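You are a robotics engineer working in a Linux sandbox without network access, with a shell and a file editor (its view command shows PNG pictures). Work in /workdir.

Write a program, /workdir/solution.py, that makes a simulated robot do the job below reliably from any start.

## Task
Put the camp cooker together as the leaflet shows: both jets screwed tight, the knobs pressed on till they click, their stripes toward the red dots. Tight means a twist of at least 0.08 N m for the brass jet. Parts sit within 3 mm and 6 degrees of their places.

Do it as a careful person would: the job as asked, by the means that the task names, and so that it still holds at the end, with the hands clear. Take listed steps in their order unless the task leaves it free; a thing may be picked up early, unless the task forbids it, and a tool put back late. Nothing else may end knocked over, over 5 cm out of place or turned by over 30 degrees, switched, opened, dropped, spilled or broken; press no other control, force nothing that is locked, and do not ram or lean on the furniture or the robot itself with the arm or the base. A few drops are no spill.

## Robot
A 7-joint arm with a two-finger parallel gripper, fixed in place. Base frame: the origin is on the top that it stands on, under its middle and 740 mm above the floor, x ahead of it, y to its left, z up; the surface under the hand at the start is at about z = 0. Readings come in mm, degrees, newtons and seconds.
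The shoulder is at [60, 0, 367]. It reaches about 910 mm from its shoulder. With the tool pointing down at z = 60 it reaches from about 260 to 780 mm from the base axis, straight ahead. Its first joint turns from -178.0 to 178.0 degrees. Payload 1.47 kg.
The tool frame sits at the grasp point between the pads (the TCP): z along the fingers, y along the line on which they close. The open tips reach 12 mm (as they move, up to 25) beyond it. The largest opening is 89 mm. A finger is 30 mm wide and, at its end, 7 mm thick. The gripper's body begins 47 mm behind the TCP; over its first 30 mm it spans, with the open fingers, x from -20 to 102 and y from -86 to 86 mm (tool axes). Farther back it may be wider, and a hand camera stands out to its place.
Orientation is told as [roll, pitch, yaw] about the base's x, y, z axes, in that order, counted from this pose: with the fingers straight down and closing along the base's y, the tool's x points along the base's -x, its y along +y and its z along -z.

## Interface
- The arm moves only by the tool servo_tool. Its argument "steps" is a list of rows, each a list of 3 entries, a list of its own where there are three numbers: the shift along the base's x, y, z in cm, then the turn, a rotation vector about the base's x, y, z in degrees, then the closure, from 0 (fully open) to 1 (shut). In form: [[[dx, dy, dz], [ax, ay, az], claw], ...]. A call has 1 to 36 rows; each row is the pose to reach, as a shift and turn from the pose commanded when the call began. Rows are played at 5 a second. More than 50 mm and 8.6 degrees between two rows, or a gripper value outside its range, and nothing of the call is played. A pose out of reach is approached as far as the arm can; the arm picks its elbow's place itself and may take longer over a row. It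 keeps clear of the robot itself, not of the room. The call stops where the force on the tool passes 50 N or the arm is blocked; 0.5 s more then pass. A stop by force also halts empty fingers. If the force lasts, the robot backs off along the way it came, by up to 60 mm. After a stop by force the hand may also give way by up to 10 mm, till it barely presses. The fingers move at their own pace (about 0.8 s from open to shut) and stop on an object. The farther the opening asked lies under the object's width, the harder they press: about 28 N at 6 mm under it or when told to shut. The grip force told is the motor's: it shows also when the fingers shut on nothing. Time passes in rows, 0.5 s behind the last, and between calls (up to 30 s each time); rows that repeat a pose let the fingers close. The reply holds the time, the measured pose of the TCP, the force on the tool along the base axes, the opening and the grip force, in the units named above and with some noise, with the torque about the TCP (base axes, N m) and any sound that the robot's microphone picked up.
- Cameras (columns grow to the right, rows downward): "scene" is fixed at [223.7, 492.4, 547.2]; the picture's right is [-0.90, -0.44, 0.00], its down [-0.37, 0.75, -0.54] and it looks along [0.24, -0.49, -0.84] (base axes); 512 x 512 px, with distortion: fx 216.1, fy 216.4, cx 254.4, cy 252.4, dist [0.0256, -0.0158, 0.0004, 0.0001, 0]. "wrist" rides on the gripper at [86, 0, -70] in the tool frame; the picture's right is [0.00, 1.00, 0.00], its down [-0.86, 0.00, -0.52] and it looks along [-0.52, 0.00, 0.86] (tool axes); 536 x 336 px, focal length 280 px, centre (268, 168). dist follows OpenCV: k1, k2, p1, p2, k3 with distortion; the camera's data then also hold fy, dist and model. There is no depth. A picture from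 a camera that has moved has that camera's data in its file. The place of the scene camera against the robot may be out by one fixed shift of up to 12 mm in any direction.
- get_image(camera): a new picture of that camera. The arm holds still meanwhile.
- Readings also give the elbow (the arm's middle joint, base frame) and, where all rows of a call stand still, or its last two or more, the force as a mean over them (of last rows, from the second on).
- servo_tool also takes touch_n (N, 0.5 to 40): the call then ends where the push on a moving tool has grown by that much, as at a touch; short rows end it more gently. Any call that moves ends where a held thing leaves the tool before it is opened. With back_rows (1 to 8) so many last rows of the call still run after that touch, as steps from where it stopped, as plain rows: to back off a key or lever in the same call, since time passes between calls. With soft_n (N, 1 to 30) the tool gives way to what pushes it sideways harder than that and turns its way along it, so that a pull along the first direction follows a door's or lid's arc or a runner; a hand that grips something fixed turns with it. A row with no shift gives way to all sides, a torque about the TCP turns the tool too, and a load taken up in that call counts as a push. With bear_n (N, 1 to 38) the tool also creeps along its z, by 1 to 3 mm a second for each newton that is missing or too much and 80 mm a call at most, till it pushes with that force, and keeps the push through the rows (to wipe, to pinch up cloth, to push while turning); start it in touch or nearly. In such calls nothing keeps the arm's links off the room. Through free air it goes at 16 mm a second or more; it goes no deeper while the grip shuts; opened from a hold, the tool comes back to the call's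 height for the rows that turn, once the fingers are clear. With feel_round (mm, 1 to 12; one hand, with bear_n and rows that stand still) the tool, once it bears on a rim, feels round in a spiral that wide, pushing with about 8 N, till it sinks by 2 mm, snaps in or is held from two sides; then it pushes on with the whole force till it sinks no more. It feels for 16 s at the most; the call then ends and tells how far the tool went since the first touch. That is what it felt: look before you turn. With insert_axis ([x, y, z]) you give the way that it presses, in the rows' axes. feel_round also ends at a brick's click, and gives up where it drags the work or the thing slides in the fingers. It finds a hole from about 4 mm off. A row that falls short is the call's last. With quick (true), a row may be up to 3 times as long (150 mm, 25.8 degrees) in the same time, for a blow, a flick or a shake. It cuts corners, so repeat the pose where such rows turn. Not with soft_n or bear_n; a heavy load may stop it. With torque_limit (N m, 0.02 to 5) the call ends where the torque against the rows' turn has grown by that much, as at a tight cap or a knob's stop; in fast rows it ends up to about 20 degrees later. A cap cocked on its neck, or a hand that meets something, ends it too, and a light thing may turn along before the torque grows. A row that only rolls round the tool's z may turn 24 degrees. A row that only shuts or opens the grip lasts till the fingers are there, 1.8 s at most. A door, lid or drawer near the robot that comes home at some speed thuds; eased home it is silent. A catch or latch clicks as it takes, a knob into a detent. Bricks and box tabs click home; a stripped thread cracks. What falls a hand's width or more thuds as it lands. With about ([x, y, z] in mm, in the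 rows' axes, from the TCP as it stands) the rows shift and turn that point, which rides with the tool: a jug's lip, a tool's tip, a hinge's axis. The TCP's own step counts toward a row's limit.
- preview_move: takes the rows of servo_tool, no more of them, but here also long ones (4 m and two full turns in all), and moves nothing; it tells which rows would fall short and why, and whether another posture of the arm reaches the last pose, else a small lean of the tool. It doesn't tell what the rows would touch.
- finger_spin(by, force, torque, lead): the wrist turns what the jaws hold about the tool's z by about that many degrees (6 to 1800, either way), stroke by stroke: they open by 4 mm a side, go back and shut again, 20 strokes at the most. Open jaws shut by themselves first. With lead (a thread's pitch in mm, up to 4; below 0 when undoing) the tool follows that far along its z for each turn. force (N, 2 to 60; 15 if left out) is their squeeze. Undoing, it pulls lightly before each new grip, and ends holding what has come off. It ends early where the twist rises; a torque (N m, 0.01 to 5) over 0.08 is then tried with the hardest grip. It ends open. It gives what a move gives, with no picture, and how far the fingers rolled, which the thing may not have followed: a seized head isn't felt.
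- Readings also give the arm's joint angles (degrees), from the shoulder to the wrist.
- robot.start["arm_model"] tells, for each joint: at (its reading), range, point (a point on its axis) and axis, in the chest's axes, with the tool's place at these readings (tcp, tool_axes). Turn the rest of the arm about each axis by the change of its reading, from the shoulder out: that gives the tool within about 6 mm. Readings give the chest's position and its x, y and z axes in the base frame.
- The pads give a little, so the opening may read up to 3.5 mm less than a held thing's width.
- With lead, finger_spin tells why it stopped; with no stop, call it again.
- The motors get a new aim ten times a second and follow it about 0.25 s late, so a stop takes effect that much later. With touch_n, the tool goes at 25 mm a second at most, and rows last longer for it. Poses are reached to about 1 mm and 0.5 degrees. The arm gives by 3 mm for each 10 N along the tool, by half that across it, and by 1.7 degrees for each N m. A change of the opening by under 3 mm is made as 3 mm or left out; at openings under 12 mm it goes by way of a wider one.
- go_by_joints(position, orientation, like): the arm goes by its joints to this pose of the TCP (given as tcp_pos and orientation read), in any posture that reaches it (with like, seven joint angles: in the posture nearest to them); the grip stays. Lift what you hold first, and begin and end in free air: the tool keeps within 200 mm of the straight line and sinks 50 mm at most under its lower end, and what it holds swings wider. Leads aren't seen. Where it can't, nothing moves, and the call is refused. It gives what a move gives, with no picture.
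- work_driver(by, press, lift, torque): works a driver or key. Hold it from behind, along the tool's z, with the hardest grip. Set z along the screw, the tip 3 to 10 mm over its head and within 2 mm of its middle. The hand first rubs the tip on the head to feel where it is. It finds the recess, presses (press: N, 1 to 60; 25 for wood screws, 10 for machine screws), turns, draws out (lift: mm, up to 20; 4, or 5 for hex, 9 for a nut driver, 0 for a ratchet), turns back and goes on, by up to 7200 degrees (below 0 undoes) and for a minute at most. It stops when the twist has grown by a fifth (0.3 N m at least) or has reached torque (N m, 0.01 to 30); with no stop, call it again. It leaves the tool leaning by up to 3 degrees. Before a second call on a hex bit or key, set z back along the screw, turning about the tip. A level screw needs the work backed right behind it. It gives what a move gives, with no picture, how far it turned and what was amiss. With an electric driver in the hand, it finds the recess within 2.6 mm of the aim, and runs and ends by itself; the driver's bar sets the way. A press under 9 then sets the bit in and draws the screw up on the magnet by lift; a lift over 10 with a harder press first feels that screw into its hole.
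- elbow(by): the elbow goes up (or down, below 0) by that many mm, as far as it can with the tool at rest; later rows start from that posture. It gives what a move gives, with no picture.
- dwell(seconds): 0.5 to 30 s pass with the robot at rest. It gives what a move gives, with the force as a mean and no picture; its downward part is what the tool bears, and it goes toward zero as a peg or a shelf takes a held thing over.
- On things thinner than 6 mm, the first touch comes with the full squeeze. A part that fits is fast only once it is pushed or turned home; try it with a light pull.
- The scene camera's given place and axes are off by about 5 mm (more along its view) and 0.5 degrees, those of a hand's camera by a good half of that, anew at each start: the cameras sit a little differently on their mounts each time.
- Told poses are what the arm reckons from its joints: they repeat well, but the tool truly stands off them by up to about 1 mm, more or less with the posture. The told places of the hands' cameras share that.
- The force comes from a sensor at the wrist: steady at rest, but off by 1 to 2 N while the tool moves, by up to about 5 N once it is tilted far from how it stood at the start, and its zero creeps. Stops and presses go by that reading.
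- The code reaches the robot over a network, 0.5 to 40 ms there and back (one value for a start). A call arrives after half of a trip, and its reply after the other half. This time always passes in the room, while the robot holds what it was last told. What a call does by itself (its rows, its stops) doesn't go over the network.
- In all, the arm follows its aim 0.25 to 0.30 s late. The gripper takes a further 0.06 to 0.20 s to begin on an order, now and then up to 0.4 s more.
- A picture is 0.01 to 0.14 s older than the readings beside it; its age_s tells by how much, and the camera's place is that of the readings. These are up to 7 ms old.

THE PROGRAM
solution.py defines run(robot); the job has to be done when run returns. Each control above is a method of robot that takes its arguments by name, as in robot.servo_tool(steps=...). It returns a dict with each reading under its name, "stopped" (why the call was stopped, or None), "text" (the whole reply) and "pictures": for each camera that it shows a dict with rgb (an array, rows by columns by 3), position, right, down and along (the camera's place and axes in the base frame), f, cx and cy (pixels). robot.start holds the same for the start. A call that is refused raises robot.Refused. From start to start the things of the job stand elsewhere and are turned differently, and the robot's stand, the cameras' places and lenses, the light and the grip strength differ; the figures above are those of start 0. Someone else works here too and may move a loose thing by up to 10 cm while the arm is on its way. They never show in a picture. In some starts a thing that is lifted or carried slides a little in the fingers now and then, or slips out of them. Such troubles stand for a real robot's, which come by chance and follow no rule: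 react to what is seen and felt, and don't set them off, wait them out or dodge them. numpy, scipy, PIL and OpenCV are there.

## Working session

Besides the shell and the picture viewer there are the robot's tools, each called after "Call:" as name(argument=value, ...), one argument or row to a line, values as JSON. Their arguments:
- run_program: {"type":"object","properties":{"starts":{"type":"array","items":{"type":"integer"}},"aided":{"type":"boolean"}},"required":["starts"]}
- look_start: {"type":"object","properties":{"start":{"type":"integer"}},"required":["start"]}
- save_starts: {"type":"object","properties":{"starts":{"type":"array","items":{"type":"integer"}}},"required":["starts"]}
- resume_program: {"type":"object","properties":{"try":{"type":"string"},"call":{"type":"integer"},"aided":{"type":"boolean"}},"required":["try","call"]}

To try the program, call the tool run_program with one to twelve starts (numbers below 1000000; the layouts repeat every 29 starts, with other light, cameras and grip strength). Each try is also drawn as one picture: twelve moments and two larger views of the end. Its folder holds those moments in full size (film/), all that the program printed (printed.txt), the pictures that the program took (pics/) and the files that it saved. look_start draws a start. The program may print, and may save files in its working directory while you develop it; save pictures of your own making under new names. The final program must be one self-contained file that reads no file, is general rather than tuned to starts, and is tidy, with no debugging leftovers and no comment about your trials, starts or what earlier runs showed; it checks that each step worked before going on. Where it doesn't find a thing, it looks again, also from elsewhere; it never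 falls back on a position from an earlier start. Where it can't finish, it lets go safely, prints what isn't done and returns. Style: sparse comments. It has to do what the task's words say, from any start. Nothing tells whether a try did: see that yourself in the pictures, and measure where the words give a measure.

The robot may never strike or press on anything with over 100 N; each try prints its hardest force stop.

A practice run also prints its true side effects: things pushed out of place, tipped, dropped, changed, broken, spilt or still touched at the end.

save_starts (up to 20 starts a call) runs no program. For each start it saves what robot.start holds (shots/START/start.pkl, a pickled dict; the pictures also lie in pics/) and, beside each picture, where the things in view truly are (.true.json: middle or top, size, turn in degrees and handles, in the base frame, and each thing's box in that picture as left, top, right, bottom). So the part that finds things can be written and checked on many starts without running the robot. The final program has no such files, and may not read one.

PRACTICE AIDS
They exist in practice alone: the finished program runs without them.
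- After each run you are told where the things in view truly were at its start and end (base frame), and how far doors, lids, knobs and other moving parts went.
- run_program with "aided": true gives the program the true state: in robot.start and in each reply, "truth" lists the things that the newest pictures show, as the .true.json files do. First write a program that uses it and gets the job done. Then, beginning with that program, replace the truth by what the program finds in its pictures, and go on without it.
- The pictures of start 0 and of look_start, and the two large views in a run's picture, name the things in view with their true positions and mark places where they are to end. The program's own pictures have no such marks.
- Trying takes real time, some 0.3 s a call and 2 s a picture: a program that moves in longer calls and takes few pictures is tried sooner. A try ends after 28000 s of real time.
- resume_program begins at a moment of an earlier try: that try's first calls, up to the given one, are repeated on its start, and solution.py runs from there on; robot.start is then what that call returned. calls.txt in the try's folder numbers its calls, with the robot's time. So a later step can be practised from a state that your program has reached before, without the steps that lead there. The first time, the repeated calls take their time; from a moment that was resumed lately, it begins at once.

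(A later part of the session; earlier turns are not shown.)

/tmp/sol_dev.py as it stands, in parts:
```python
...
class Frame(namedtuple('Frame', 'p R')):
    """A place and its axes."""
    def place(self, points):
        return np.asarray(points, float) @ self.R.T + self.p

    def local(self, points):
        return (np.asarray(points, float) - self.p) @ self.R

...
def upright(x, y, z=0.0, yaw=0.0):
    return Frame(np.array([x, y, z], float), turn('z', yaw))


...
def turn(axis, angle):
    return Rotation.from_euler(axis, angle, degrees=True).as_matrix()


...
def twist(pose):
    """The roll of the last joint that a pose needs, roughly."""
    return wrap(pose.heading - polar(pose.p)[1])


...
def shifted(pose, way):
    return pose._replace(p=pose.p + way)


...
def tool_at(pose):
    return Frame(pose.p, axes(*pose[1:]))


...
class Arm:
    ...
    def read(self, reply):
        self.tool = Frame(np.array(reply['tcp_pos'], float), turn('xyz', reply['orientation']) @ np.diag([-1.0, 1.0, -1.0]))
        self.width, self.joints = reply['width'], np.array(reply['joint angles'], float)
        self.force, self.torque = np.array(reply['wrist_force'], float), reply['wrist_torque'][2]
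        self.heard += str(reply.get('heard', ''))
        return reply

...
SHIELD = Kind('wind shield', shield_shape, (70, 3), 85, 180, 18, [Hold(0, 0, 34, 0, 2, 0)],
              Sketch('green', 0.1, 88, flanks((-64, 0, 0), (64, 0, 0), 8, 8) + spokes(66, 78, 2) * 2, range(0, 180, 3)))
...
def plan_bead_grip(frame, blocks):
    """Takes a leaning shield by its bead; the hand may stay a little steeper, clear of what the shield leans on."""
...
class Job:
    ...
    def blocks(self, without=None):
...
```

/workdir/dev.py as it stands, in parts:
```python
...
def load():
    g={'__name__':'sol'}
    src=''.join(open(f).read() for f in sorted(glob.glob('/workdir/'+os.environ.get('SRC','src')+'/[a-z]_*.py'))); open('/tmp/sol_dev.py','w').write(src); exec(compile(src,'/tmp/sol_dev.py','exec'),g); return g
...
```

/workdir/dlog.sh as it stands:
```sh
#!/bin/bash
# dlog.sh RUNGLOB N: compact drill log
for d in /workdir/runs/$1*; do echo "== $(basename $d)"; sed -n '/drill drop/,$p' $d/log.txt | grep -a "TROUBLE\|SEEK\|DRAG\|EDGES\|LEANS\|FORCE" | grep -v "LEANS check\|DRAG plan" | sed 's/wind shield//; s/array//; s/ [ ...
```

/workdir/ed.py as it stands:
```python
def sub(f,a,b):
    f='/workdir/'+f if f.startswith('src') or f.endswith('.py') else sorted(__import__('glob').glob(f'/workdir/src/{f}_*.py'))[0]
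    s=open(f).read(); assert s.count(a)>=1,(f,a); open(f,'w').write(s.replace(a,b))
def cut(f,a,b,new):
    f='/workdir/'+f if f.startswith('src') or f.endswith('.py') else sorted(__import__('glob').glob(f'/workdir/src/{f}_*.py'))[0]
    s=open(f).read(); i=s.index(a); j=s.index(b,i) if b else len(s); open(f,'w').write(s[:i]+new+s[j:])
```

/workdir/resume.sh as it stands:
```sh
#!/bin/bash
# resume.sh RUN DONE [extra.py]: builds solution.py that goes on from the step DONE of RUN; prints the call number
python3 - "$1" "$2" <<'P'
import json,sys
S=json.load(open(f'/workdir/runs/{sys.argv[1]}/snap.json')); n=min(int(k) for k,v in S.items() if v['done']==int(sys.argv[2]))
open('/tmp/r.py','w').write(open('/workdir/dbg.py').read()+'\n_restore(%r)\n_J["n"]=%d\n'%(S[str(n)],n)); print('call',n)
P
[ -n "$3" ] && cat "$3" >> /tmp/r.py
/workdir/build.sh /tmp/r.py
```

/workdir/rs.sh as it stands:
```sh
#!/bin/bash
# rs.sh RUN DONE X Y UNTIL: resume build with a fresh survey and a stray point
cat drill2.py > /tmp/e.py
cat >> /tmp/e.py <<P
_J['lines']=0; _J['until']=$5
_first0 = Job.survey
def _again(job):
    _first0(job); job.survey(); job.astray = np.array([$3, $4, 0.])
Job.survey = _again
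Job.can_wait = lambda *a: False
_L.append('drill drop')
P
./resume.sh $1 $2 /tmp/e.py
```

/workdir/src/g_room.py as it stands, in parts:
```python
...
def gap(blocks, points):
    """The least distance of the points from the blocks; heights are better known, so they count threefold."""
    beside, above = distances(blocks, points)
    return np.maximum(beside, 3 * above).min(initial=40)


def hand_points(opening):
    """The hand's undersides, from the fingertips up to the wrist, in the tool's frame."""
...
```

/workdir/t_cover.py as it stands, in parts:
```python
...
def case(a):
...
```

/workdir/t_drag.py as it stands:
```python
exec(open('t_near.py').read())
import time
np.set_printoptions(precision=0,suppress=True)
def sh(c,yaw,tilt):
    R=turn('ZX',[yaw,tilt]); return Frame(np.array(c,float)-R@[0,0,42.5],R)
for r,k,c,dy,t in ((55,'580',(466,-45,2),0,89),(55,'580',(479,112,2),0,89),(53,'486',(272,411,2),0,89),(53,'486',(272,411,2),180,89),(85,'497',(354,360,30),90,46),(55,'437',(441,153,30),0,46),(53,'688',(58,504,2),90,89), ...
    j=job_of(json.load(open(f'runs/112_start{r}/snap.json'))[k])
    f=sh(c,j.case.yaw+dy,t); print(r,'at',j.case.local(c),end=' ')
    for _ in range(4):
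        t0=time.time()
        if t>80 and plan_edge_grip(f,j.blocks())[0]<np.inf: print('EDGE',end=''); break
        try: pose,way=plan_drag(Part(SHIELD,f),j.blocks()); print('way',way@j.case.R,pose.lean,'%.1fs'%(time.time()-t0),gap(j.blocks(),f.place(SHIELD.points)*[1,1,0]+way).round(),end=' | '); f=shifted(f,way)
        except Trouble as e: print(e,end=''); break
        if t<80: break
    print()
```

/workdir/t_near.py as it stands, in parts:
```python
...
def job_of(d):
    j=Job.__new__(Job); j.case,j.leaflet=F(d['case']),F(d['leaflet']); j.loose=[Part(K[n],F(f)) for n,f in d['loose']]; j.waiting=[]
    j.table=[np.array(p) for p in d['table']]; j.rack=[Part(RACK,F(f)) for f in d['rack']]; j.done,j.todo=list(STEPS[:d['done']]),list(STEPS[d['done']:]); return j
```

```bash
cd /workdir && sed -n 135,180p src/h_job.py; sed -n 218,330p src/h_job.py; grep -n "def find_parts" -A40 src/f_find.py
```

```text
        self.rack += [Part(RACK, part.frame) for part in self.loose if part.kind is SHIELD]
        self.lost, self.fresh = False, True
        if len(self.loose) == len(self.todo):
            self.astray = None

    def find_leaflet(self, top):
        x = top.cells[..., 0]
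        peaks = top.peaks(LEAFLET, 1, (x > 400) & (x < 680) & self.open_table(top, leaflet=False))
        return peaks[0][1] if peaks else self.leaflet

    def open_table(self, top, leaflet=True):
        points = top.points
        taken = np.all(np.abs(self.case.local(points)[..., :2]) < [186, 110], axis=-1)
        taken |= (points[..., 0] < 130) & (np.abs(points[..., 1] - 42) < 167)
        if leaflet and self.leaflet:
            x, y, _ = np.moveaxis(self.leaflet.local(points), -1, 0)
            taken |= (np.abs(x) < 212) & (y > 0)
        return ~taken

    def find_again(self, part, view):
        """Where the part is now; it may have been moved a little way."""
        kind = part.kind
        fits = [fit(kind.shape, part.frame * upright(0, aside), [view], (5, 5, 0, 0, 0, 6 * bool(kind.symmetry)), reaches)
                for aside in (0, -2, 2) for reaches in ((10, 7, 5, 3, 2, 1.5), (4, 3, 2, 1.5))]
        frame, share = max(fits, key=lambda found: found[1])
        unmoved = close_to(part.frame, frame, 4.5 if kind is SHIELD else 3, 2.5)
        if share > (0.42 if unmoved else 0.6) and (kind is not KNOB or stripe_light(frame, [view]) > 0.4):
            return frame
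        if kind is SHIELD:
            if share > 0.3 and self.fresh:
                return frame
            raise Lost('the shields are not where they were')
        top = TopView([view], upright(*part.frame.p[:2]), (-190, -190), (190, 190))
        others = [other.frame.p for other in self.loose if other is not part]
        found = [new.frame for new in find_parts(top, [kind] * 4, self.open_table(top), self.ruled_out)
                 if all(np.linalg.norm((new.frame.p - p)[:2]) > 15 for p in others)]
        if not found:
            self.ruled_out.append(part)
            raise Lost(f'the {kind.name} is not where it was')
        return min(found, key=lambda frame: np.linalg.norm(frame.p - part.frame.p))

    def spot(self, views, point, reach):
        (kind, seat), known = self.todo[0], self.loose + self.rack + [Part(kind, self.case * seat) for kind, seat in self.done]
        return find_stray(kind, views, point, reach, self.front, self.case, known, self.case * seat)

    def seek(self, kind, point):
    def approach(self, kind, seat):
        """Stands over a part of the kind, and returns a plan that fits where the part is seen now."""
        for _ in range(4):
            plan = self.choose(kind, seat)
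            if plan.hold is None:
                return plan
            self.arm.claw = 1 - (plan.hold.width + kind.slack) / 89
            pose = outside(grasp_pose(plan.hold, plan.part.frame, plan.take, plan.lean), hand_points(plan.hold.width + kind.slack))
            self.travel(side_look(plan.part.frame) if kind is SHIELD else raised(pose, 65))
            part = Part(kind, self.find_again(plan.part, self.look()))
            self.loose = [part if other is plan.part else other for other in self.loose]
            if close_to(plan.part.frame, part.frame, 8, 10):
                return plan._replace(part=part)
        raise Trouble(f'the {kind.name} is seen in a different place each time')

    def take(self, plan):
        kind, pose = plan.part.kind, grasp_pose(plan.hold, plan.part.frame, plan.take, plan.lean)
        if kind is SHIELD:
            self.travel(raised(pose, 70))
        way = [raised(q, kind.height - plan.hold.tips + 8) for q in (outside(pose, hand_points(self.arm.width)), pose, pose)]
        self.arm.follow(self.arm.through(way, 20))
        self.grip(plan)

    def shut(self, kind, frame, width, tolerance=2.5):
        """Shuts the fingers on a part at the frame."""
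        arm = self.arm
        arm.jaws(80 * (width > 80))
        arm.play([arm.pose])
        if abs(arm.width - width) > tolerance:
            raise Trouble(f'the {kind.name} was not gripped')
        self.load = Load(kind, arm.tool.inverse() * frame, arm.width, arm.pose)

    def grip(self, plan):
        """Goes down over the part, grips it, sees how it sits in the fingers and lifts it."""
        arm, (kind, before) = self.arm, plan.part
        pose = grasp_pose(plan.hold, before, plan.take, plan.lean)
        self.loose, self.astray, self.fresh = [part for part in self.loose if part is not plan.part], before.p, False
        if arm.touch(pose, 3):
            raise Lost(f'something is in the way of the {kind.name}')
        self.shut(kind, before, plan.hold.width)
        view = self.look()
        if kind is SHIELD:
            after, share = before * upright(bead_shift(before, view), 0), 1
        else:
            after, share = fit(kind.shape, before, [view], (1, 1, 0, 0, 0, 2 * bool(kind.symmetry)), (6, 4, 3, 2, 1.5))
        first, second, meant = view.tool.local(before.p), view.tool.local(after.p), tool_at(pose).inverse() * before
        x, _, z = first if share < 0.6 else second if abs(second[0] - first[0]) > 1.5 else (first + second) / 2
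        held = arm.tool.inverse() * view.tool * Frame(np.array([x, meant.p[1], z]), meant.R)
        clear = outside(pose, np.vstack([hand_points(arm.width), held.place(kind.points)]))
        self.load = self.load._replace(held=held, source=clear)
        arm.line(raised(clear, 26 if kind is SHIELD else 5), 8)

    def let_go(self):
        """Opens a little and draws back upward; returns the frame at which the part was left."""
        arm, load = self.arm, self.load
        frame, self.load = arm.tool * load.held, None
        self.astray = frame.place(BODIES[load.kind].middle)
        arm.jaws(load.width + load.kind.slack)
        top = frame.place(load.kind.points)[:, 2].max()
        arm.play(straight(arm.pose, raised(arm.pose, max(top + 6 - lowest(arm.pose, hand_points(arm.width)), 0)), 10))
        return frame

    def set_down(self, pose):
        self.travel(raised(pose, 40))
        self.arm.touch(raised(pose, -4), 3)
        return self.let_go()

    # ------------------------------------------------------------ fitting a part

    def pose_at(self, seat, heading, lean):
        """The tool's pose, near the given heading and lean, that stands the held part at the seat."""
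        kind, held = self.load.kind, self.load.held
        R = axes(heading, lean) @ held.R
        lean -= np.degrees(np.arcsin(R[:, 2] @ unit(heading)))
        if kind.symmetry:
            heading -= wrap(Frame(seat.p, R).yaw - seat.yaw, kind.symmetry)
        return Pose(seat.p - axes(heading, lean) @ held.p, heading, lean)

    def holding(self):
        return self.load is not None and self.arm.width > max(self.load.width - 2.5, 0.8)

    def check_load(self, view):
        """The part may have slid down or swung aside in the fingers."""
        load, tool = self.load, self.arm.tool
        if not self.holding():
            raise Trouble(f'the {load.kind.name} slipped out of the fingers')
        pads = upright(*tool.place([0, 0, 15]), self.arm.pose.heading)
        fits = [fit(load.kind.shape, raised(tool * load.held, -down), [view], (0, 1, 4, 0, 0, 0), (8, 6, 4, 3, 2, 1.5), pads)
                for down in ((0,) if load.kind is SHIELD else (0, 5, 10))]
        frame, share = max(fits, key=lambda found: found[1] + 0.2 * (found is fits[0]))
        _, aside, slide = (frame.p - tool.place(load.held.p)) @ pads.R
        self.note_slide(pads.R @ [0, aside * (share > 0.5), slide * (slide < -1)])

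    def note_slide(self, way):
        self.load = self.load._replace(held=shifted(self.load.held, way @ self.arm.tool.R))

    def gauge(self, pose):
        """Feels how low a shield hangs, by setting it down across the walls of its slot."""
        arm, across = self.arm, raised(pose, SHIELD.entry)._replace(heading=pose.heading + 7)
        arm.line(raised(across, SHIELD.sag + 10))
        if not arm.touch(raised(across, -14), 1.5, 3):
            raise Trouble('the wind shield meets nothing at its slot')
        self.note_slide((across.p - arm.tool.p) * UP)
        arm.line(raised(arm.pose, 6))

    def check_case(self, view):
        start = upright(*self.case.p[:2], 0, self.case.yaw)
        case, share = fit(case_shape, start, [view], (3, 3, 0.5, 0.05, 0.05, 0.5), (8, 5, 3, 2, 1.5))
        if share < 0.28:
            found, merit = find_case([view])
            case = found if merit > 0.15 else start
        self.case = case

108:def find_parts(top, wanted, allowed, ruled_out):
109-    """Up to the wanted number of each kind, from the surest down."""
110-    candidates = []
111-    for kind in {kind.name: kind for kind in wanted}.values():
112-        for score, frame in top.peaks(kind.sketch, {JET: 70, KNOB: 12}.get(kind, wanted.count(kind) + 4), allowed):
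113-            views = best_views(top.views, frame.p + kind.height * UP)
114-            if not views or any(other.kind is kind and overlap(other, Part(kind, frame)) for other in ruled_out):
115-                continue
116-            frame, share = measure(kind, raised(frame, RACK_FLOOR * (kind is SHIELD)), views)
117-            if score > 0.45 - 0.1 * (share > 0.9) and share > 0.4:
118-                candidates.append((score * share ** 2, Part(kind, frame)))
119-    parts, wanted = [], list(wanted)
120-    for _, part in sorted(candidates, key=lambda c: -c[0]):
121-        if part.kind in wanted and not any(overlap(other, part) for other in parts):
122-            wanted.remove(part.kind)
123-            parts.append(part)
124-    return parts
```

```bash
cd /workdir && sed -n 60,107p src/f_find.py; ls runs/120_start86/pics/9[2-5]*.png; cat t_surv.py | head -30; cat dev.py
```

```text
    """Fits a part that stands about at the frame; a knob is tried in all directions."""
    spread = (5, 5, 0, 0, 0, 8 if kind.symmetry else 0)
    turns = range(0, 360, 20) if kind is KNOB else [0]
    fits = [fit(kind.shape, frame * upright(0, 0, 0, yaw), views, spread, reaches) for yaw in turns]
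    return max(fits, key=lambda f: f[1] + (stripe_light(f[0], views) if kind is KNOB else 0))


def stripe_light(frame, views):
    """About 1 where the knob's white stripe shows, and 0 where it doesn't."""
    points = frame.place([[(x, 0, 25) for x in (4, 7.5, 11)], [(x, 0, 25) for x in (-4, -7.5, -11)]])
    lit, plain = np.mean([np.log(view.sample(view.rgb, view.project(points)).min(-1) + 20) for view in views], axis=0)
    return float(np.clip(lit - plain.mean(), 0, 1.2).mean())


def face_tint(place, view):
    """How much greener the face of a shield at the place is than the cooker behind it."""
    behind = -45 * np.sign(place.local(view.camera.p)[1])
    points = place.place([[(x, y, z) for x in range(-50, 51, 4)] for y, z in ((0, 44), (behind, 30))])
    red, green, _ = np.moveaxis(np.log(view.sample(view.rgb, view.project(points)) + 20), -1, 0)
    face, cooker = (np.median(tint[seen]) if seen.any() else 0 for tint, seen in zip(green - red, view.sees(points)))
    return face - cooker


def bead_offset(place, view):
    """How far a shield's bead stands to the side of its place, or None where no bead shows."""
    asides = np.arange(-14, 14.1, 0.5)
    points = place.place([[(x, y, 82) for x in range(-64, 65, 4)] for y in asides])
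    green = view.sample(tints(np.log(view.rgb + 8))['green'], view.project(points))
    merit = np.clip(np.minimum(green[7:-11], green[11:-7]) - np.maximum(green[:-18], green[18:]), -0.05, 0.1).mean(1)
    return asides[9 + merit.argmax()] if merit.max() > 0.035 else None


def bead_shift(frame, view):
    """How far along its length a held shield is from the frame, by where the green of its bead ends."""
    end, shifts = np.sign(frame.local(view.camera.p)[0]), np.arange(-14, 14, 0.1)
    points = frame.place([[(end * (70 + shift), y, 79.8) for shift in shifts] for y in (-2, 2)])
    red, green, _ = np.log(view.sample(view.rgb, view.project(points)) + 20).mean(0).T
    return end * shifts[np.cumsum(np.sign(green - red - (green - red)[-30:].mean() - 0.12)).argmax()]


Part = namedtuple('Part', 'kind frame')


def overlap(a, b):
    along, across, _ = np.abs(a.frame.local(b.frame.p))
    return np.hypot(max(along - 70 * (a.kind is b.kind is SHIELD), 0), across) < max(min(a.kind.half), min(b.kind.half), 20)


runs/120_start86/pics/922_wrist.png
runs/120_start86/pics/926_wrist.png
runs/120_start86/pics/929_wrist.png
runs/120_start86/pics/948_wrist.png
runs/120_start86/pics/955_wrist.png
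runs/120_start86/pics/957_wrist.png
from t_leaf import *
from collections import defaultdict
from multiprocessing import Pool
def one(a):
    run,fs=a; d=list(json.load(open(run+'/snap.json')).values())[0]
    fs=sorted(glob.glob(run+'/pics/*wrist.png'),key=lambda f:int(os.path.basename(f).split('_')[0]))[1:15]
    vs=views_of(fs); [v.correct(np.array(d['mount'])) for v in vs]
    j=Job.__new__(Job); F=lambda f:Frame(np.array(f[0]),np.array(f[1])); j.case,j.leaflet=F(d['case']),F(d['leaflet'])
    top=TopView(vs,(-150,-800),(850,800)); al=j.open_table(top); out=[]
    for kind in (JET,DISH,*RINGS,*CAPS,SUPPORT,KNOB,SHIELD):
        for score,frame in top.peaks(kind.sketch,8 if kind is SHIELD else 6,al):
            views=best_views(vs,frame.p+kind.height*UP)
            if not views: continue
            frame,share=measure(kind,raised(frame,RACK_FLOOR*(kind is SHIELD)),views)
            near=[n for n,f in d['loose'] if np.linalg.norm(np.array(f[0][:2])-frame.p[:2])<20]
            if kind.name in near: out.append((kind.name,1,score,share,run[5:],frame.p))
            elif not near and score>.45 and share>.4: out.append((kind.name,0,score,share,run[5:],frame.p))
    return out
R=sum(Pool(4).map(one,[(r,fs) for r,fs,_ in surveys()]),[])
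for k in sorted({r[0] for r in R}):
    t=sorted([r for r in R if r[0]==k and r[1]],key=lambda r:r[2]*r[3]); f=sorted([r for r in R if r[0]==k and not r[1]],key=lambda r:-r[2]*r[3])
    print(k,len(t),'true',['%.2f*%.2f'%r[2:4] for r in t[:3]],len(f),'false',['%.2f*%.2f %s %d,%d'%(*r[2:5],*r[5][:2]) for r in f[:3]])
import json,glob,os,cv2,numpy as np,sys
np.set_printoptions(precision=2,suppress=True,linewidth=170)
def picture(f):
    j=json.load(open(f[:-4]+'.json')); j={k:(np.array(v) if isinstance(v,list) else v) for k,v in j.items()}
    j['rgb']=cv2.imread(f)[:,:,::-1].copy(); return j
def dataset(run):
    fs=sorted(glob.glob(f'runs/{run}/pics/*wrist.png'))[1:]; log=json.load(open(f'runs/{run}/log.json'))
    T={}
    for l in log:
        for t in l['truth']: T[(t['name'],tuple(t['centre']))]=t
    return [picture(f) for f in fs],log,list(T.values())
def load():
    g={'__name__':'sol'}
    src=''.join(open(f).read() for f in sorted(glob.glob('/workdir/'+os.environ.get('SRC','src')+'/[a-z]_*.py'))); open('/tmp/sol_dev.py','w').write(src); exec(compile(src,'/tmp/sol_dev.py','exec'),g); return g
def view_of(S,p,opening=89):
    from scipy.spatial.transform import Rotation as Rot
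    cam=S['Frame'](p['position'],Rot.from_matrix(np.c_[p['right'],p['down'],p['along']]).as_matrix())
    a=np.array([-.5167,0,.8562]); inl=S['Frame'](np.array([86.4,-.75,-70.3]),np.c_[[0,1,0],np.cross(a,[0,1,0]),a])
    return S['View'](p,cam*inl.inverse(),opening)
def overlay(S,v,items,k=4,box=None,size=None,gamma=.7):
    im=(255*(np.clip(v.rgb[:,:,::-1],0,255)/255)**gamma).astype(np.uint8); im[v.free==0]=im[v.free==0]*.7+[60,0,0]
    U=[v.project(S['moved'](sh(fr.local(v.camera.p)),fr)[:,:3]) for sh,fr in items]
    if box is None:
        A=np.vstack(U); lo=np.clip(A.min(0)-8,0,[500,300]); hi=np.clip(A.max(0)+8,lo+20,[536,336]); box=(int(lo[0]),int(lo[1]),int(hi[0]),int(hi[1]))
    x0,y0,x1,y1=box
    if size: k=size/max(x1-x0,y1-y0)
    im=cv2.resize(im[y0:y1,x0:x1],None,fx=k,fy=k,interpolation=cv2.INTER_CUBIC)
    for u in np.vstack(U) if U else []:
        if np.abs(u).max()<2000: cv2.circle(im,(int(((u[0]-x0+.5)*k-.5)*8),int(((u[1]-y0+.5)*k-.5)*8)),9,(0,0,255),-1,cv2.LINE_AA,3)
    return im
def sheet(ims,cols,out='/workdir/v/a.png'):
    h=max(i.shape[0] for i in ims); w=max(i.shape[1] for i in ims); M=np.zeros(((len(ims)+cols-1)//cols*h,cols*w,3),np.uint8)
    for k,i in enumerate(ims): M[k//cols*h:k//cols*h+i.shape[0],k%cols*w:k%cols*w+i.shape[1]]=i
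    cv2.imwrite(out,M)
def shot_truth(s):
    T={}
    for f in glob.glob(f'/workdir/shots/{s}/pics/*.true.json'):
        j=json.load(open(f)); j=[v for v in j.values() if isinstance(v,list) and v and isinstance(v[0],dict)][0]
        for t in j: T[t['name'],tuple(t['centre'])]=t
    return list(T.values())
```

```bash
cd /workdir && ./py <<'E'
from ed import *
sub('h','''        points = top.points
        taken = np.all(np.abs(self.case.local(points)[..., :2]) < [186, 110], axis=-1)
''','''        """Where loose parts may stand; from above, a seated shield looks like one on the table beside the cooker."""
        points, margin = top.points, 35 * any(kind is SHIELD for kind, _ in self.done)
        taken = np.all(np.abs(self.case.local(points)[..., :2]) - margin < [186, 110], axis=-1)
''')
E
sed -n 735,747p runs/120_start86/calls.txt | cut -c1-110; ./rs.sh 120_start86 15 281 390 16
```

```text
735 1525.1 s go_by_joints
736 1525.8 s servo_tool
737 1527.2 s servo_tool
738 1527.2 s get_image
739 1531.2 s servo_tool
740 1532.6 s servo_tool
741 1532.6 s get_image
742 1535.4 s servo_tool
743 1535.4 s get_image
744 1541.9 s servo_tool
745 1541.9 s get_image
746 1560.5 s servo_tool
747 1564.6 s servo_tool
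call 717
```

Call:
resume_program(
  try="120_start86",
  call=745,
  aided=true,
)

```text
start 86: the program ran to its end; ended at 2242 s after 337 calls; force stops 0; side effects: none; picture: runs/121_start86/film.png
truly, at the start (base frame, mm): cooker case middle [291.0, 99.0, 39.0], turned -91.0 degrees; drip dish middle [133.0, 493.0, 7.0], turned 88.0 degrees; large burner ring middle [175.0, -157.0, 17.0], turned -145.0 degrees; large burner cap middle [248.0, -371.0, 8.0], turned 151.0 degrees; pan support middle [77.0, 326.0, 31.0], turned -112.0 degrees; drip dish middle [397.0, -178.0, 7.0], turned -158.0 degrees; small burner ring middle [356.0, -386.0, 17.0], turned -162.0 degrees; pan support middle [462.0, -316.0, 31.0], turned 27.0 degrees; wind shield middle [359.0, 472.0, 49.0], turned -128.0 degrees; wind shield middle [392.0, 446.0, 49.0], turned -128.0 degrees; wind shield middle [425.0, 420.0, 49.0], turned -128.0 degrees; wind shield middle [458.0, 394.0, 49.0], turned -128.0 degrees; gas knob middle [146.0, -280.0, 13.0], turned 123.0 degrees; gas knob middle [85.0, -276.0, 13.0], turned 122.0 degrees; cooker leaflet middle [578.0, 106.0, 133.0], turned -92.0 degrees
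truly, at the end (base frame, mm): cooker case middle [290.0, 99.0, 39.0], turned -91.0 degrees; drip dish middle [304.0, 186.0, 62.0], turned 20.0 degrees; large burner ring middle [304.0, 185.0, 74.0], turned -55.0 degrees; large burner cap middle [303.0, 185.0, 93.0], turned -112.0 degrees; pan support middle [304.0, 186.0, 86.0], turned 179.0 degrees; drip dish middle [302.0, 26.0, 62.0], turned -127.0 degrees; small burner ring middle [302.0, 26.0, 74.0], turned -15.0 degrees; small burner cap middle [301.0, 25.0, 93.0], turned -74.0 degrees; pan support middle [302.0, 25.0, 86.0], turned 89.0 degrees; wind shield middle [387.0, 180.0, 98.0], turned -91.0 degrees; wind shield middle [384.0, 28.0, 98.0], turned -91.0 degrees; wind shield middle [340.0, -93.0, 30.0], turned -1.0 degrees; wind shield middle [300.0, 264.0, 98.0], turned 179.0 degrees; gas knob middle [208.0, 27.0, 70.0], turned -91.0 degrees; gas knob middle [209.0, 187.0, 70.0], turned -90.0 degrees; cooker leaflet middle [579.0, 106.0, 133.0], turned -92.0 degrees
Trying again: stopped in row 6: the held thing left the tool; the commanded pose is now the measured one
Trying again: the wind shield was not gripped
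Trying again: the shields are not where they were

END 2241.6 todo []
```

```bash
cd /workdir; ./dlog.sh 121 50; grep -a SURVEY runs/121*/log.txt | cut -c1-70
```

```text
== 121_start86
[761 #14] SEEK 2.10 [280 390 2] tilt 88 [[281 390 2.], 89]
[761 #14] EDGES -1 77
[798 #18] SEEK 2.14 [167 384 2] tilt 88 [[168 384 2.], 89]
[798 #18] EDGES 1 -72
[807 #18] TROUBLE stopped in row 6: the held thing left the tool; the commanded pose
[823 #22] SEEK 2.16 [168 383. 1] tilt 88 [[168 383 2.], 89]
[823 #22] EDGES 1 -72
[845 #22] LEANS [203. 106. 46.] [16. 0. 41.]
[865 #26] SEEK 2.08 [ 377. -119 1] tilt 88 [[ 376 -120 2.], 89]
[865 #26] DRAG
[885 #30] SEEK 2.12 [ 374 -178 1] tilt 88 [[ 374 -178 2.], 89]
[885 #30] EDGES 1 34
[901 #30] LEANS [204. 106. 46.] [16. -0. 41.]
[919 #34] SEEK 1.96 [376 -94 28] tilt 46 [[376 -95 30.], 46]
[919 #34] LEANS take [230. 86. 0.] -61 [ 12. -6. -37.]
[925 #34] TROUBLE the was not gripped
[951 #38] SEEK 1.96 [376 -94 28] tilt 46 [[376 -95 30.], 46]
[951 #38] DRAG
[989 #49] TROUBLE the shields are not where they were
[749 #10 1577s] SURVEY 1 of 1 [293.4 105.8  -0.1] -90.6 [ 2.7 -1.4  0.
[987 #48 2141s] SURVEY 1 of 1 [293.4 105.8  -0.1] -90.6 [ 2.7 -1.4  0.
[1022 #59 2187s] SURVEY 1 of 1 [293.4 105.8  -0.1] -90.6 [ 2.7 -1.4  0
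```

```bash
cd /workdir && grep -a "WIND SHIELD\|again\|NO PLAN" runs/121*/log.txt | cut -c1-100; sed -n '/^\[823/,/^\[955/p' runs/121*/log.txt | cut -c1-140 | head -40; ls runs/121_start86/pics/*.png | xargs -n1 basename | tr '\n' ' '; cat show.py | head -30
```

```text
[987 #48 2141s] WIND SHIELD [  35.2 -643.7] cost 0 lean 0  r644 b-92 t-44 r242 b-12 t12
[823 #22 1741s] SEEK wind shield 2.16 [168.1 383.    1.7] tilt 88 [(array([168., 383.,   2.]), 89)]
[823 #22 1741s] EDGES 1 -72
[829 #22 1774s]     touch [-0.3  0.2  4.6] [ 0.4 -0.5  0.1] w 88.8
[842 #22 1803s]     touch [-0.2 -0.1 11.8] [ 0.4 -2.1 -1.5] w 84.8
[845 #22 1808s] LEANS [203. 106.  46.] [16.  0. 41.]
[865 #26 1837s] SEEK wind shield 2.08 [ 377.  -119.5    1.9] tilt 88 [(array([ 376., -120.,    2.]), 89)]
[865 #26 1837s] DRAG
[865 #26 1837s] DRAG plan [ 379.5 -141.9   25.5] 30 0 [ -3.9 -59.9   0. ]
[868 #26 1876s]     touch [ 0.1 -0.3 41.6] [ 0.2 -0.5  0. ] w 0.0
[885 #30 1908s] SEEK wind shield 2.12 [ 374.7 -178.3    1.7] tilt 88 [(array([ 374., -178.,    2.]), 89)]
[885 #30 1908s] EDGES 1 34
[891 #30 1943s]     touch [-0.  -0.1  4.4] [ 0.4 -0.7 -0.3] w 88.8
[898 #30 1962s]     touch [ 0.   0.1 12.4] [ 0.4 -2.5 -1.2] w 84.8
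[901 #30 1968s] LEANS [204. 106.  46.] [16. -0. 41.]
[919 #34 1995s] SEEK wind shield 1.96 [376.2 -94.4  28.9] tilt 46 [(array([376., -95.,  30.]), 46)]
[919 #34 1995s] LEANS take [230.  86.   0.] -61.0 [ 12.  -6. -37.]
[923 #34 2030s]     touch [-2.2 13.5 19.3] [ 0.5  0.6 -0.7] w 18.0
[925 #34 2032s] TROUBLE the wind shield was not gripped
[951 #38 2071s] SEEK wind shield 1.96 [376.5 -94.4  28.6] tilt 46 [(array([376., -95.,  30.]), 46)]
[951 #38 2071s] DRAG
[951 #38 2071s] DRAG plan [ 341.7 -111.    38. ] -68 0 [-60.   -0.5   0. ]
[953 #38 2099s]     touch [ 0.  -0.6 57.4] [ 0.4 -0.6 -0.8] w 0.0
[987 #48 2141s] SURVEY 1 of 1 [293.4 105.8  -0.1] -90.6 [ 2.7 -1.4  0.2  0.1 -0.3  0.3  0.   0.  -0. ] [480. 108.   0.]
[987 #48 2141s] WIND SHIELD [  35.2 -643.7] cost 0 lean 0  r644 b-92 t-44 r242 b-12 t12
[989 #49 2152s] TROUBLE the shields are not where they were
[1022 #59 2187s] SURVEY 1 of 1 [293.4 105.8  -0.1] -90.6 [ 2.7 -1.4  0.2  0.1 -0.3  0.3  0.   0.  -0. ] [480. 108.   0.]
[1034 #60 2210s]     check_case [-0.1 -0.3 -0.1] [-0.  0.  0.] 0.56
[1034 #60 2210s]       bead -3.5 [(array([-0.3, -2. , 42.6]), 2)]
[1037 #61 2217s]     check_case [-0.3  0.5 -0.2] [0. 0. 0.] 0.65
[1037 #61 2217s]       bead -6.5 [(array([-0.3, -2.7, 41.5]), 5)]
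[1043 #62 2226s]       bead 1.0 [(array([ 0.6,  1.3, 42.5]), 1)]
[1047 #63 2231s]     check_case [ 0.2  0.3 -0.5] [ 0.  -0.   0.1] 0.73
[1047 #63 2231s]       bead -6.5 [(array([ 1. , -3.1, 41.2]), 5)]
[1053 #64 2240s]       bead -0.5 [(array([ 0.9, -0.1, 42.2]), 0)]
1000_wrist.png 1005_wrist.png 1022_wrist.png 1027_wrist.png 1031_wrist.png 1038_wrist.png 1047_wrist.png 1050_wrist.png 1053_wrist.png 1056_wrist.png 1059_wrist.png 1063_wrist.png 1066_wrist.png 1069_wrist.png 1072_wrist.png 1075_wrist.png 1077_wrist.png 1083_wrist.png 1086_wrist.png 1089_wrist.png 1092_wrist.png 1095_wrist.png 1098_wrist.png 1101_wrist.png 1104_wrist.png 1107_wrist.png 1110_wrist.png 1122_wrist.png 1125_wrist.png 1131_wrist.png 1135_wrist.png 1142_wrist.png 798_wrist.png 804_wrist.png 807_wrist.png 810_wrist.png 813_wrist.png 816_wrist.png 819_wrist.png 822_wrist.png 825_wrist.png 828_wrist.png 831_wrist.png 834_wrist.png 837_wrist.png 839_wrist.png 843_wrist.png 869_wrist.png 876_wrist.png 878_wrist.png 881_wrist.png 895_wrist.png 900_wrist.png 904_wrist.png 907_wrist.png 936_wrist.png 941_wrist.png 945_wrist.png 950_wrist.png 958_wrist.png 963_wrist.png 967_wrist.png 971_wrist.png 991_wrist.png 996_wrist.png # show.py cols scale RUN:call[,call..] ...  -> v/a.png (the picture taken at or just before each call)
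import dev,glob,cv2,sys,os,numpy as np
ims=[]; cols,k=int(sys.argv[1]),float(sys.argv[2])
for a in sys.argv[3:]:
    r,cs=a.split(':'); fs=sorted(glob.glob(f'runs/{r}/pics/*wrist.png'),key=lambda f:int(os.path.basename(f).split('_')[0]))
    for c in cs.split(','):
        f=fs[int(c)] if c[0]=='-' else fs[int(c[1:])] if c[0]=='#' else None
        im=cv2.imread(f); im=(255*(im/255)**.75).astype(np.uint8); im=cv2.resize(im,None,fx=k,fy=k,interpolation=cv2.INTER_CUBIC); cv2.putText(im,r+' '+os.path.basename(f)[:4],(4,14),0,.45,(0,0,255),1); ims.append(im)
dev.sheet(ims,cols)
```

```bash
cd /workdir && for r in runs/117* runs/118* runs/119* runs/120_start109 runs/112* runs/115*; do echo == $r; grep -a -B1 -A1 "LEANS \[\|LEANS take" $r/log.txt | grep -a "touch\|LEANS" | cut -c1-110; done; sed -n '/^1085/,/^1100/p' runs/121_start86/calls.txt | head -3; grep -n "def shield_shape" -A14 src/e_parts.py; grep -n "^SHIELD" -A4 src/e_parts.py; sed -n 1,40p src/d_case.py
```

```text
== runs/117_start55
[667 #18 1867s]     touch [0.1 0.4 2. ] [-1.7  1.7 -4.5] w 85.0
[670 #18 1872s] LEANS [-204. -104.   45.] [-61.   0. -41.]
[689 #22 1900s] LEANS take [-226. -103.   -0.] -19.0 [138. -16. -39.]
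[743 #30 2051s]     touch [0.6 0.  9.4] [-1.6  2.1 -4.4] w 85.0
[746 #30 2057s] LEANS [-204. -104.   46.] [-60.   0. -40.]
[792 #38 2161s]     touch [0.3 0.2 9.7] [-1.6  1.9 -4.6] w 85.0
[795 #38 2167s] LEANS [-204. -104.   46.] [-61.   0. -41.]
[839 #46 2275s]     touch [ 0.2 -0.3  9.3] [-1.5  1.8 -4.3] w 85.0
[842 #46 2281s] LEANS [-204. -104.   46.] [-61.   0. -41.]
[884 #54 2386s]     touch [-0.3 -0.3  9.2] [-1.4  1.9 -4.7] w 85.0
[887 #54 2392s] LEANS [-204. -104.   46.] [-61.   0. -41.]
[931 #62 2500s]     touch [0.4 0.9 8.5] [-1.8  2.1 -4.3] w 85.0
[934 #62 2506s] LEANS [-204. -104.   45.] [-61.   0. -41.]
== runs/118_start55
[692 #22 1936s]     touch [0.1 0.2 9.5] [0.2 0.1 2.4] w 85.0
[695 #22 1942s] LEANS [205. 104.  46.] [23. -0. 42.]
[712 #26 1968s] LEANS take [228. 107.  -0.] -45.0 [ 17.  -1. -46.]
[719 #26 2004s] LEANS regrip
== runs/119_start53
[629 #36 1443s] LEANS [-204. -124.   45.] [-62.   0. -41.]
[646 #40 1469s] LEANS take [-228. -104.    0.] -32.0 [130. -10. -36.]
== runs/120_start109
[557 #94 1326s]     touch [ 0.3  0.2 12.8] [ 0.1 -0.4 -1.2] w 84.9
[560 #94 1332s] LEANS [204. 104.  45.] [15. -0. 41.]
[610 #108 1402s] LEANS take [227. 112.   0.] -54.0 [ 19.  -0. -35.]
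[617 #108 1442s] LEANS regrip
== runs/112_start51
[579 #103 1187s] LEANS take [-75.  92.  61.] 0.0 [60.  0. -5.]
[585 #103 1232s] LEANS regrip
[784 #142 1730s] LEANS take [197. -35.   0.] 46.0 [ 16.  20. -13.]
[791 #142 1765s] LEANS regrip
[912 #171 2051s] LEANS take [-47.  84. 156.] 0.0 [65. -2. -1.]
[1211 #249 2833s] LEANS take [  1. 100.  71.] 18.0 [-78.  -1.  -8.]
[1219 #249 2879s] LEANS regrip
[1471 #292 3448s] LEANS take [199. -40.   0.] 39.0 [  9.  17. -19.]
[1476 #292 3483s]     touch [ 3.9  3.8 11.9] [-1.   0.9  0.3] w 18.1
== runs/112_start53
== runs/112_start55
[650 #129 1518s] LEANS take [197. -61.  -0.] 21.0 [ 25.  14. -23.]
[657 #129 1558s] LEANS regrip
== runs/112_start85
== runs/115_start85
[576 #22 1424s] LEANS take [-221. -137.   -0.] -54.0 [-56.  -0.  45.]
[582 #22 1458s] LEANS regrip
45:def shield_shape(eye):
46-    """The bead along the top and, from the side, the upright edges."""
47-    rows = [rod(eye, (-70, 0, 82), (70, 0, 82), 3, 24, 0), bead_ends(eye)]
48-    if abs(eye[1]) > 15:
49-        rows += [stroke((end, 0, 25), (end, 0, 78), (np.sign(end), 0, 0), 14, 0) for end in (-70, 70)]
50-    return np.vstack(rows)
51-
52-
53-def spokes(inside, outside, count=12):
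54-    return [(inside * unit(a), outside * unit(a)) for a in np.arange(count) * 360 / count]
55-
56-
57-def flanks(a, b, width, count):
58-    side = np.cross(np.subtract(b, a), UP)
59-    side *= width / np.linalg.norm(side)
109:SHIELD = Kind('wind shield', shield_shape, (70, 3), 85, 180, 18, [Hold(0, 0, 34, 0, 2, 0)],
110-              Sketch('green', 0.1, 88, flanks((-64, 0, 0), (64, 0, 0), 8, 8) + spokes(66, 78, 2) * 2, range(0, 180, 3)))
111:SHIELD.spare_holds, SHIELD.slack, SHIELD.sag, SHIELD.leans = [Hold(0, 0, 60, 0, 6, 0)], 13.0, 38.0, LEANS[:11]
112-RACK = Kind('bay of the rack', None, (58, 22), 21, 180, 0, [], None)
113-SOCKETS = Sketch('dark', 0.3, 62, [np.add(pair, [x + dx, dy, 0]) for x in SIDES for dx, dy in CORNERS for pair in spokes(1, 14, 4)],
114-                 range(0, 180, 2))
115-# The two dark drawings at the leaflet's foot: points in them, and the ways from there to bare paper.


DECK, BURNER_Y, SPINDLE_Y, DOT_Y = 55.3, 9.1, -85.0, -62.0
SIDES = (-80.0, 80.0)
SLOTS = ((-159.9, 5.1, 90.0), (-75.9, 91.0, 0.0), (75.9, 91.0, 0.0), (159.9, 5.1, 90.0))
SLOT_TOP, RACK_FLOOR = 73.1, 6.0
CORNERS = ((41, 41), (-41, 41), (-41, -41), (41, -41))


def case_edges():
    rows = [stroke((-160, -104.4, DECK), (160, -104.4, DECK), (0, -1, 0), 24, -1)]
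    for x in SIDES:
        rows += [circle(2.9, DECK, 12, 1, (x, DOT_Y)), circle(8, DECK, 16, 1, (x, SPINDLE_Y)),
                 polygon([(x - 30.6, -90.75), (x - 21.2, -90.75), (x - 25.9, -76)], DECK, [3, 4, 4], 1),
                 polygon([(x + 23.3, -89.8), (x + 28.5, -89.8), (x + 25.9, -81.5)], DECK, [2, 3, 3], 1)]
        rows += [circle(5.1, 63.1, 10, 1, (x + dx, BURNER_Y + dy)) for dx, dy in CORNERS]
    for x, y, yaw in SLOTS:
        rows.append(moved(rectangle(0, 0, 71, 2.9, SLOT_TOP, [16, 2], 1), upright(x, y, 0, yaw)))
    return np.vstack(rows)


CASE_EDGES = case_edges()


def case_shape(eye):
    return CASE_EDGES


def marks(view):
    """The spots of a picture that are redder or bluer than their surroundings, as places on the deck."""
    logs = np.log(view.rgb + 8)
    red, green, blue = (logs - cv2.medianBlur((logs * 35).astype(np.uint8), 21) / 35).transpose(2, 0, 1)
    spots = []
    for tint in (red - np.maximum(green, blue), blue - red):
        _, _, stats, centres = cv2.connectedComponentsWithStats(((tint > 0.25) * view.free).astype(np.uint8))
        places = view.on_plane(centres[1:], DECK)
        area = stats[1:, 4] * (np.linalg.norm(places - view.camera.p, axis=1) / view.f) ** 2
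        spots.append(places[(stats[1:, 4] >= 2) & (area > 5) & (area < 200)])
    return spots
```

```bash
cd /workdir && grep -n "def reaching_gap" -A12 src/g_room.py; cat > t_corner4.py <<'E'
exec(open('t_drag.py').read().split('for r,k')[0])
SS=json.load(open('runs/120_start86/snap.json')); j=job_of(SS['717']); B=j.blocks()
f=j.case*upright(230,86,0,-90)*Frame(np.zeros(3),turn('x',46))
q=plan_bead_grip(f,B); print(j.case.local(q.p),f.local(q.p),twist(q),q[2:])
H=hand_points(18)
for back in (0,10,20,25,35):
    P=tool_at(shifted(q,-back*tool_at(q).R[:,2])).place(H)
    g=[gap(B[i:i+1],P) for i in range(len(B))]; 
    for i in np.argsort(g)[:3]:
        k=np.argmin([gap(B[i:i+1],p[None]) for p in P]); print(back,round(g[i],1),j.case.local([*B[i,:2],B[i,6]]),H[k],end=' | ')
    print()
E
python3 t_corner4.py; ls runs/121_start86/film; awk '$1>=1005 && $1<=1016' runs/121_start86/calls.txt
```

```text
65:def reaching_gap(blocks, pose, hand, lift):
66-    """The gap round a hand whose fingertips may reach under the stand's plate, which is the first block, and lift there."""
67-    points, way = tool_at(pose).place(hand), tool_at(pose).R[:, 2]
68-    drawn_back = points + np.outer(np.maximum(UNDER_PLATE - lift - points[:, 2], 0) / way[2], way)
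69-    return min(gap(blocks[1:], points), gap(blocks[:1], drawn_back))
70-
71-
72-def outside(pose, points):
73-    """The pose, shifted outward till the points that ride with the tool can rise past the stand's plate."""
74-    while gap(np.array(STAND_BLOCKS[:1]), tool_at(pose).place(points)) < 6:
75-        pose = shifted(pose, 2 * unit(polar(pose.p)[1]))
76-    return pose
77-
[161. 136.  70.] [-50.   3.  98.] 15.318826673638682 (np.float64(-9.686122809449593), np.float64(-36.60054106899472))
0 3.0 [ 76.  91. 140.] [-24.  19. -75.] | 0 7.1 [ 80.   9. 117.] [ -55.  -75. -130.] | 0 8.4 [76. 91. 73.] [-22. -51. -44.] | 
10 1.0 [ 76.  91. 140.] [-24.  -0. -75.] | 10 16.0 [-0.  0. 55.] [-15. -16.   8.] | 10 18.2 [76. 91. 73.] [-22. -51. -44.] | 
20 -1.1 [ 76.  91. 140.] [-24. -19. -75.] | 20 16.7 [76. 91. 73.] [-15. -35. -20.] | 20 17.5 [-0.  0. 55.] [-15.  -9.  25.] | 
25 -2.2 [ 76.  91. 140.] [-24. -19. -75.] | 25 16.4 [-0.  0. 55.] [-15. -12.  25.] | 25 20.9 [76. 91. 73.] [-15. -16.   8.] | 
35 -1.8 [ 76.  91. 140.] [-24. -75. -75.] | 35 18.8 [76. 91. 73.] [-15. -20.   8.] | 35 21.3 [ 80.   9. 117.] [-40. -75. -75.] | 
00_0s.png
01_34s.png
02_102s.png
03_148s.png
04_307s.png
05_551s.png
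06_771s.png
07_1176s.png
08_1393s.png
09_1628s.png
10_2021s.png
11_2242s.png
1005 2130.8 s servo_tool
1006 2130.9 s get_image
1007 2133.1 s go_by_joints
1008 2134.6 s servo_tool
1009 2134.6 s get_image
1010 2136.8 s go_by_joints
1011 2138.4 s servo_tool
1012 2138.4 s get_image
1013 2139.8 s go_by_joints
1014 2140.6 s servo_tool
1015 2140.6 s get_image
1016 2152.5 s servo_tool
```

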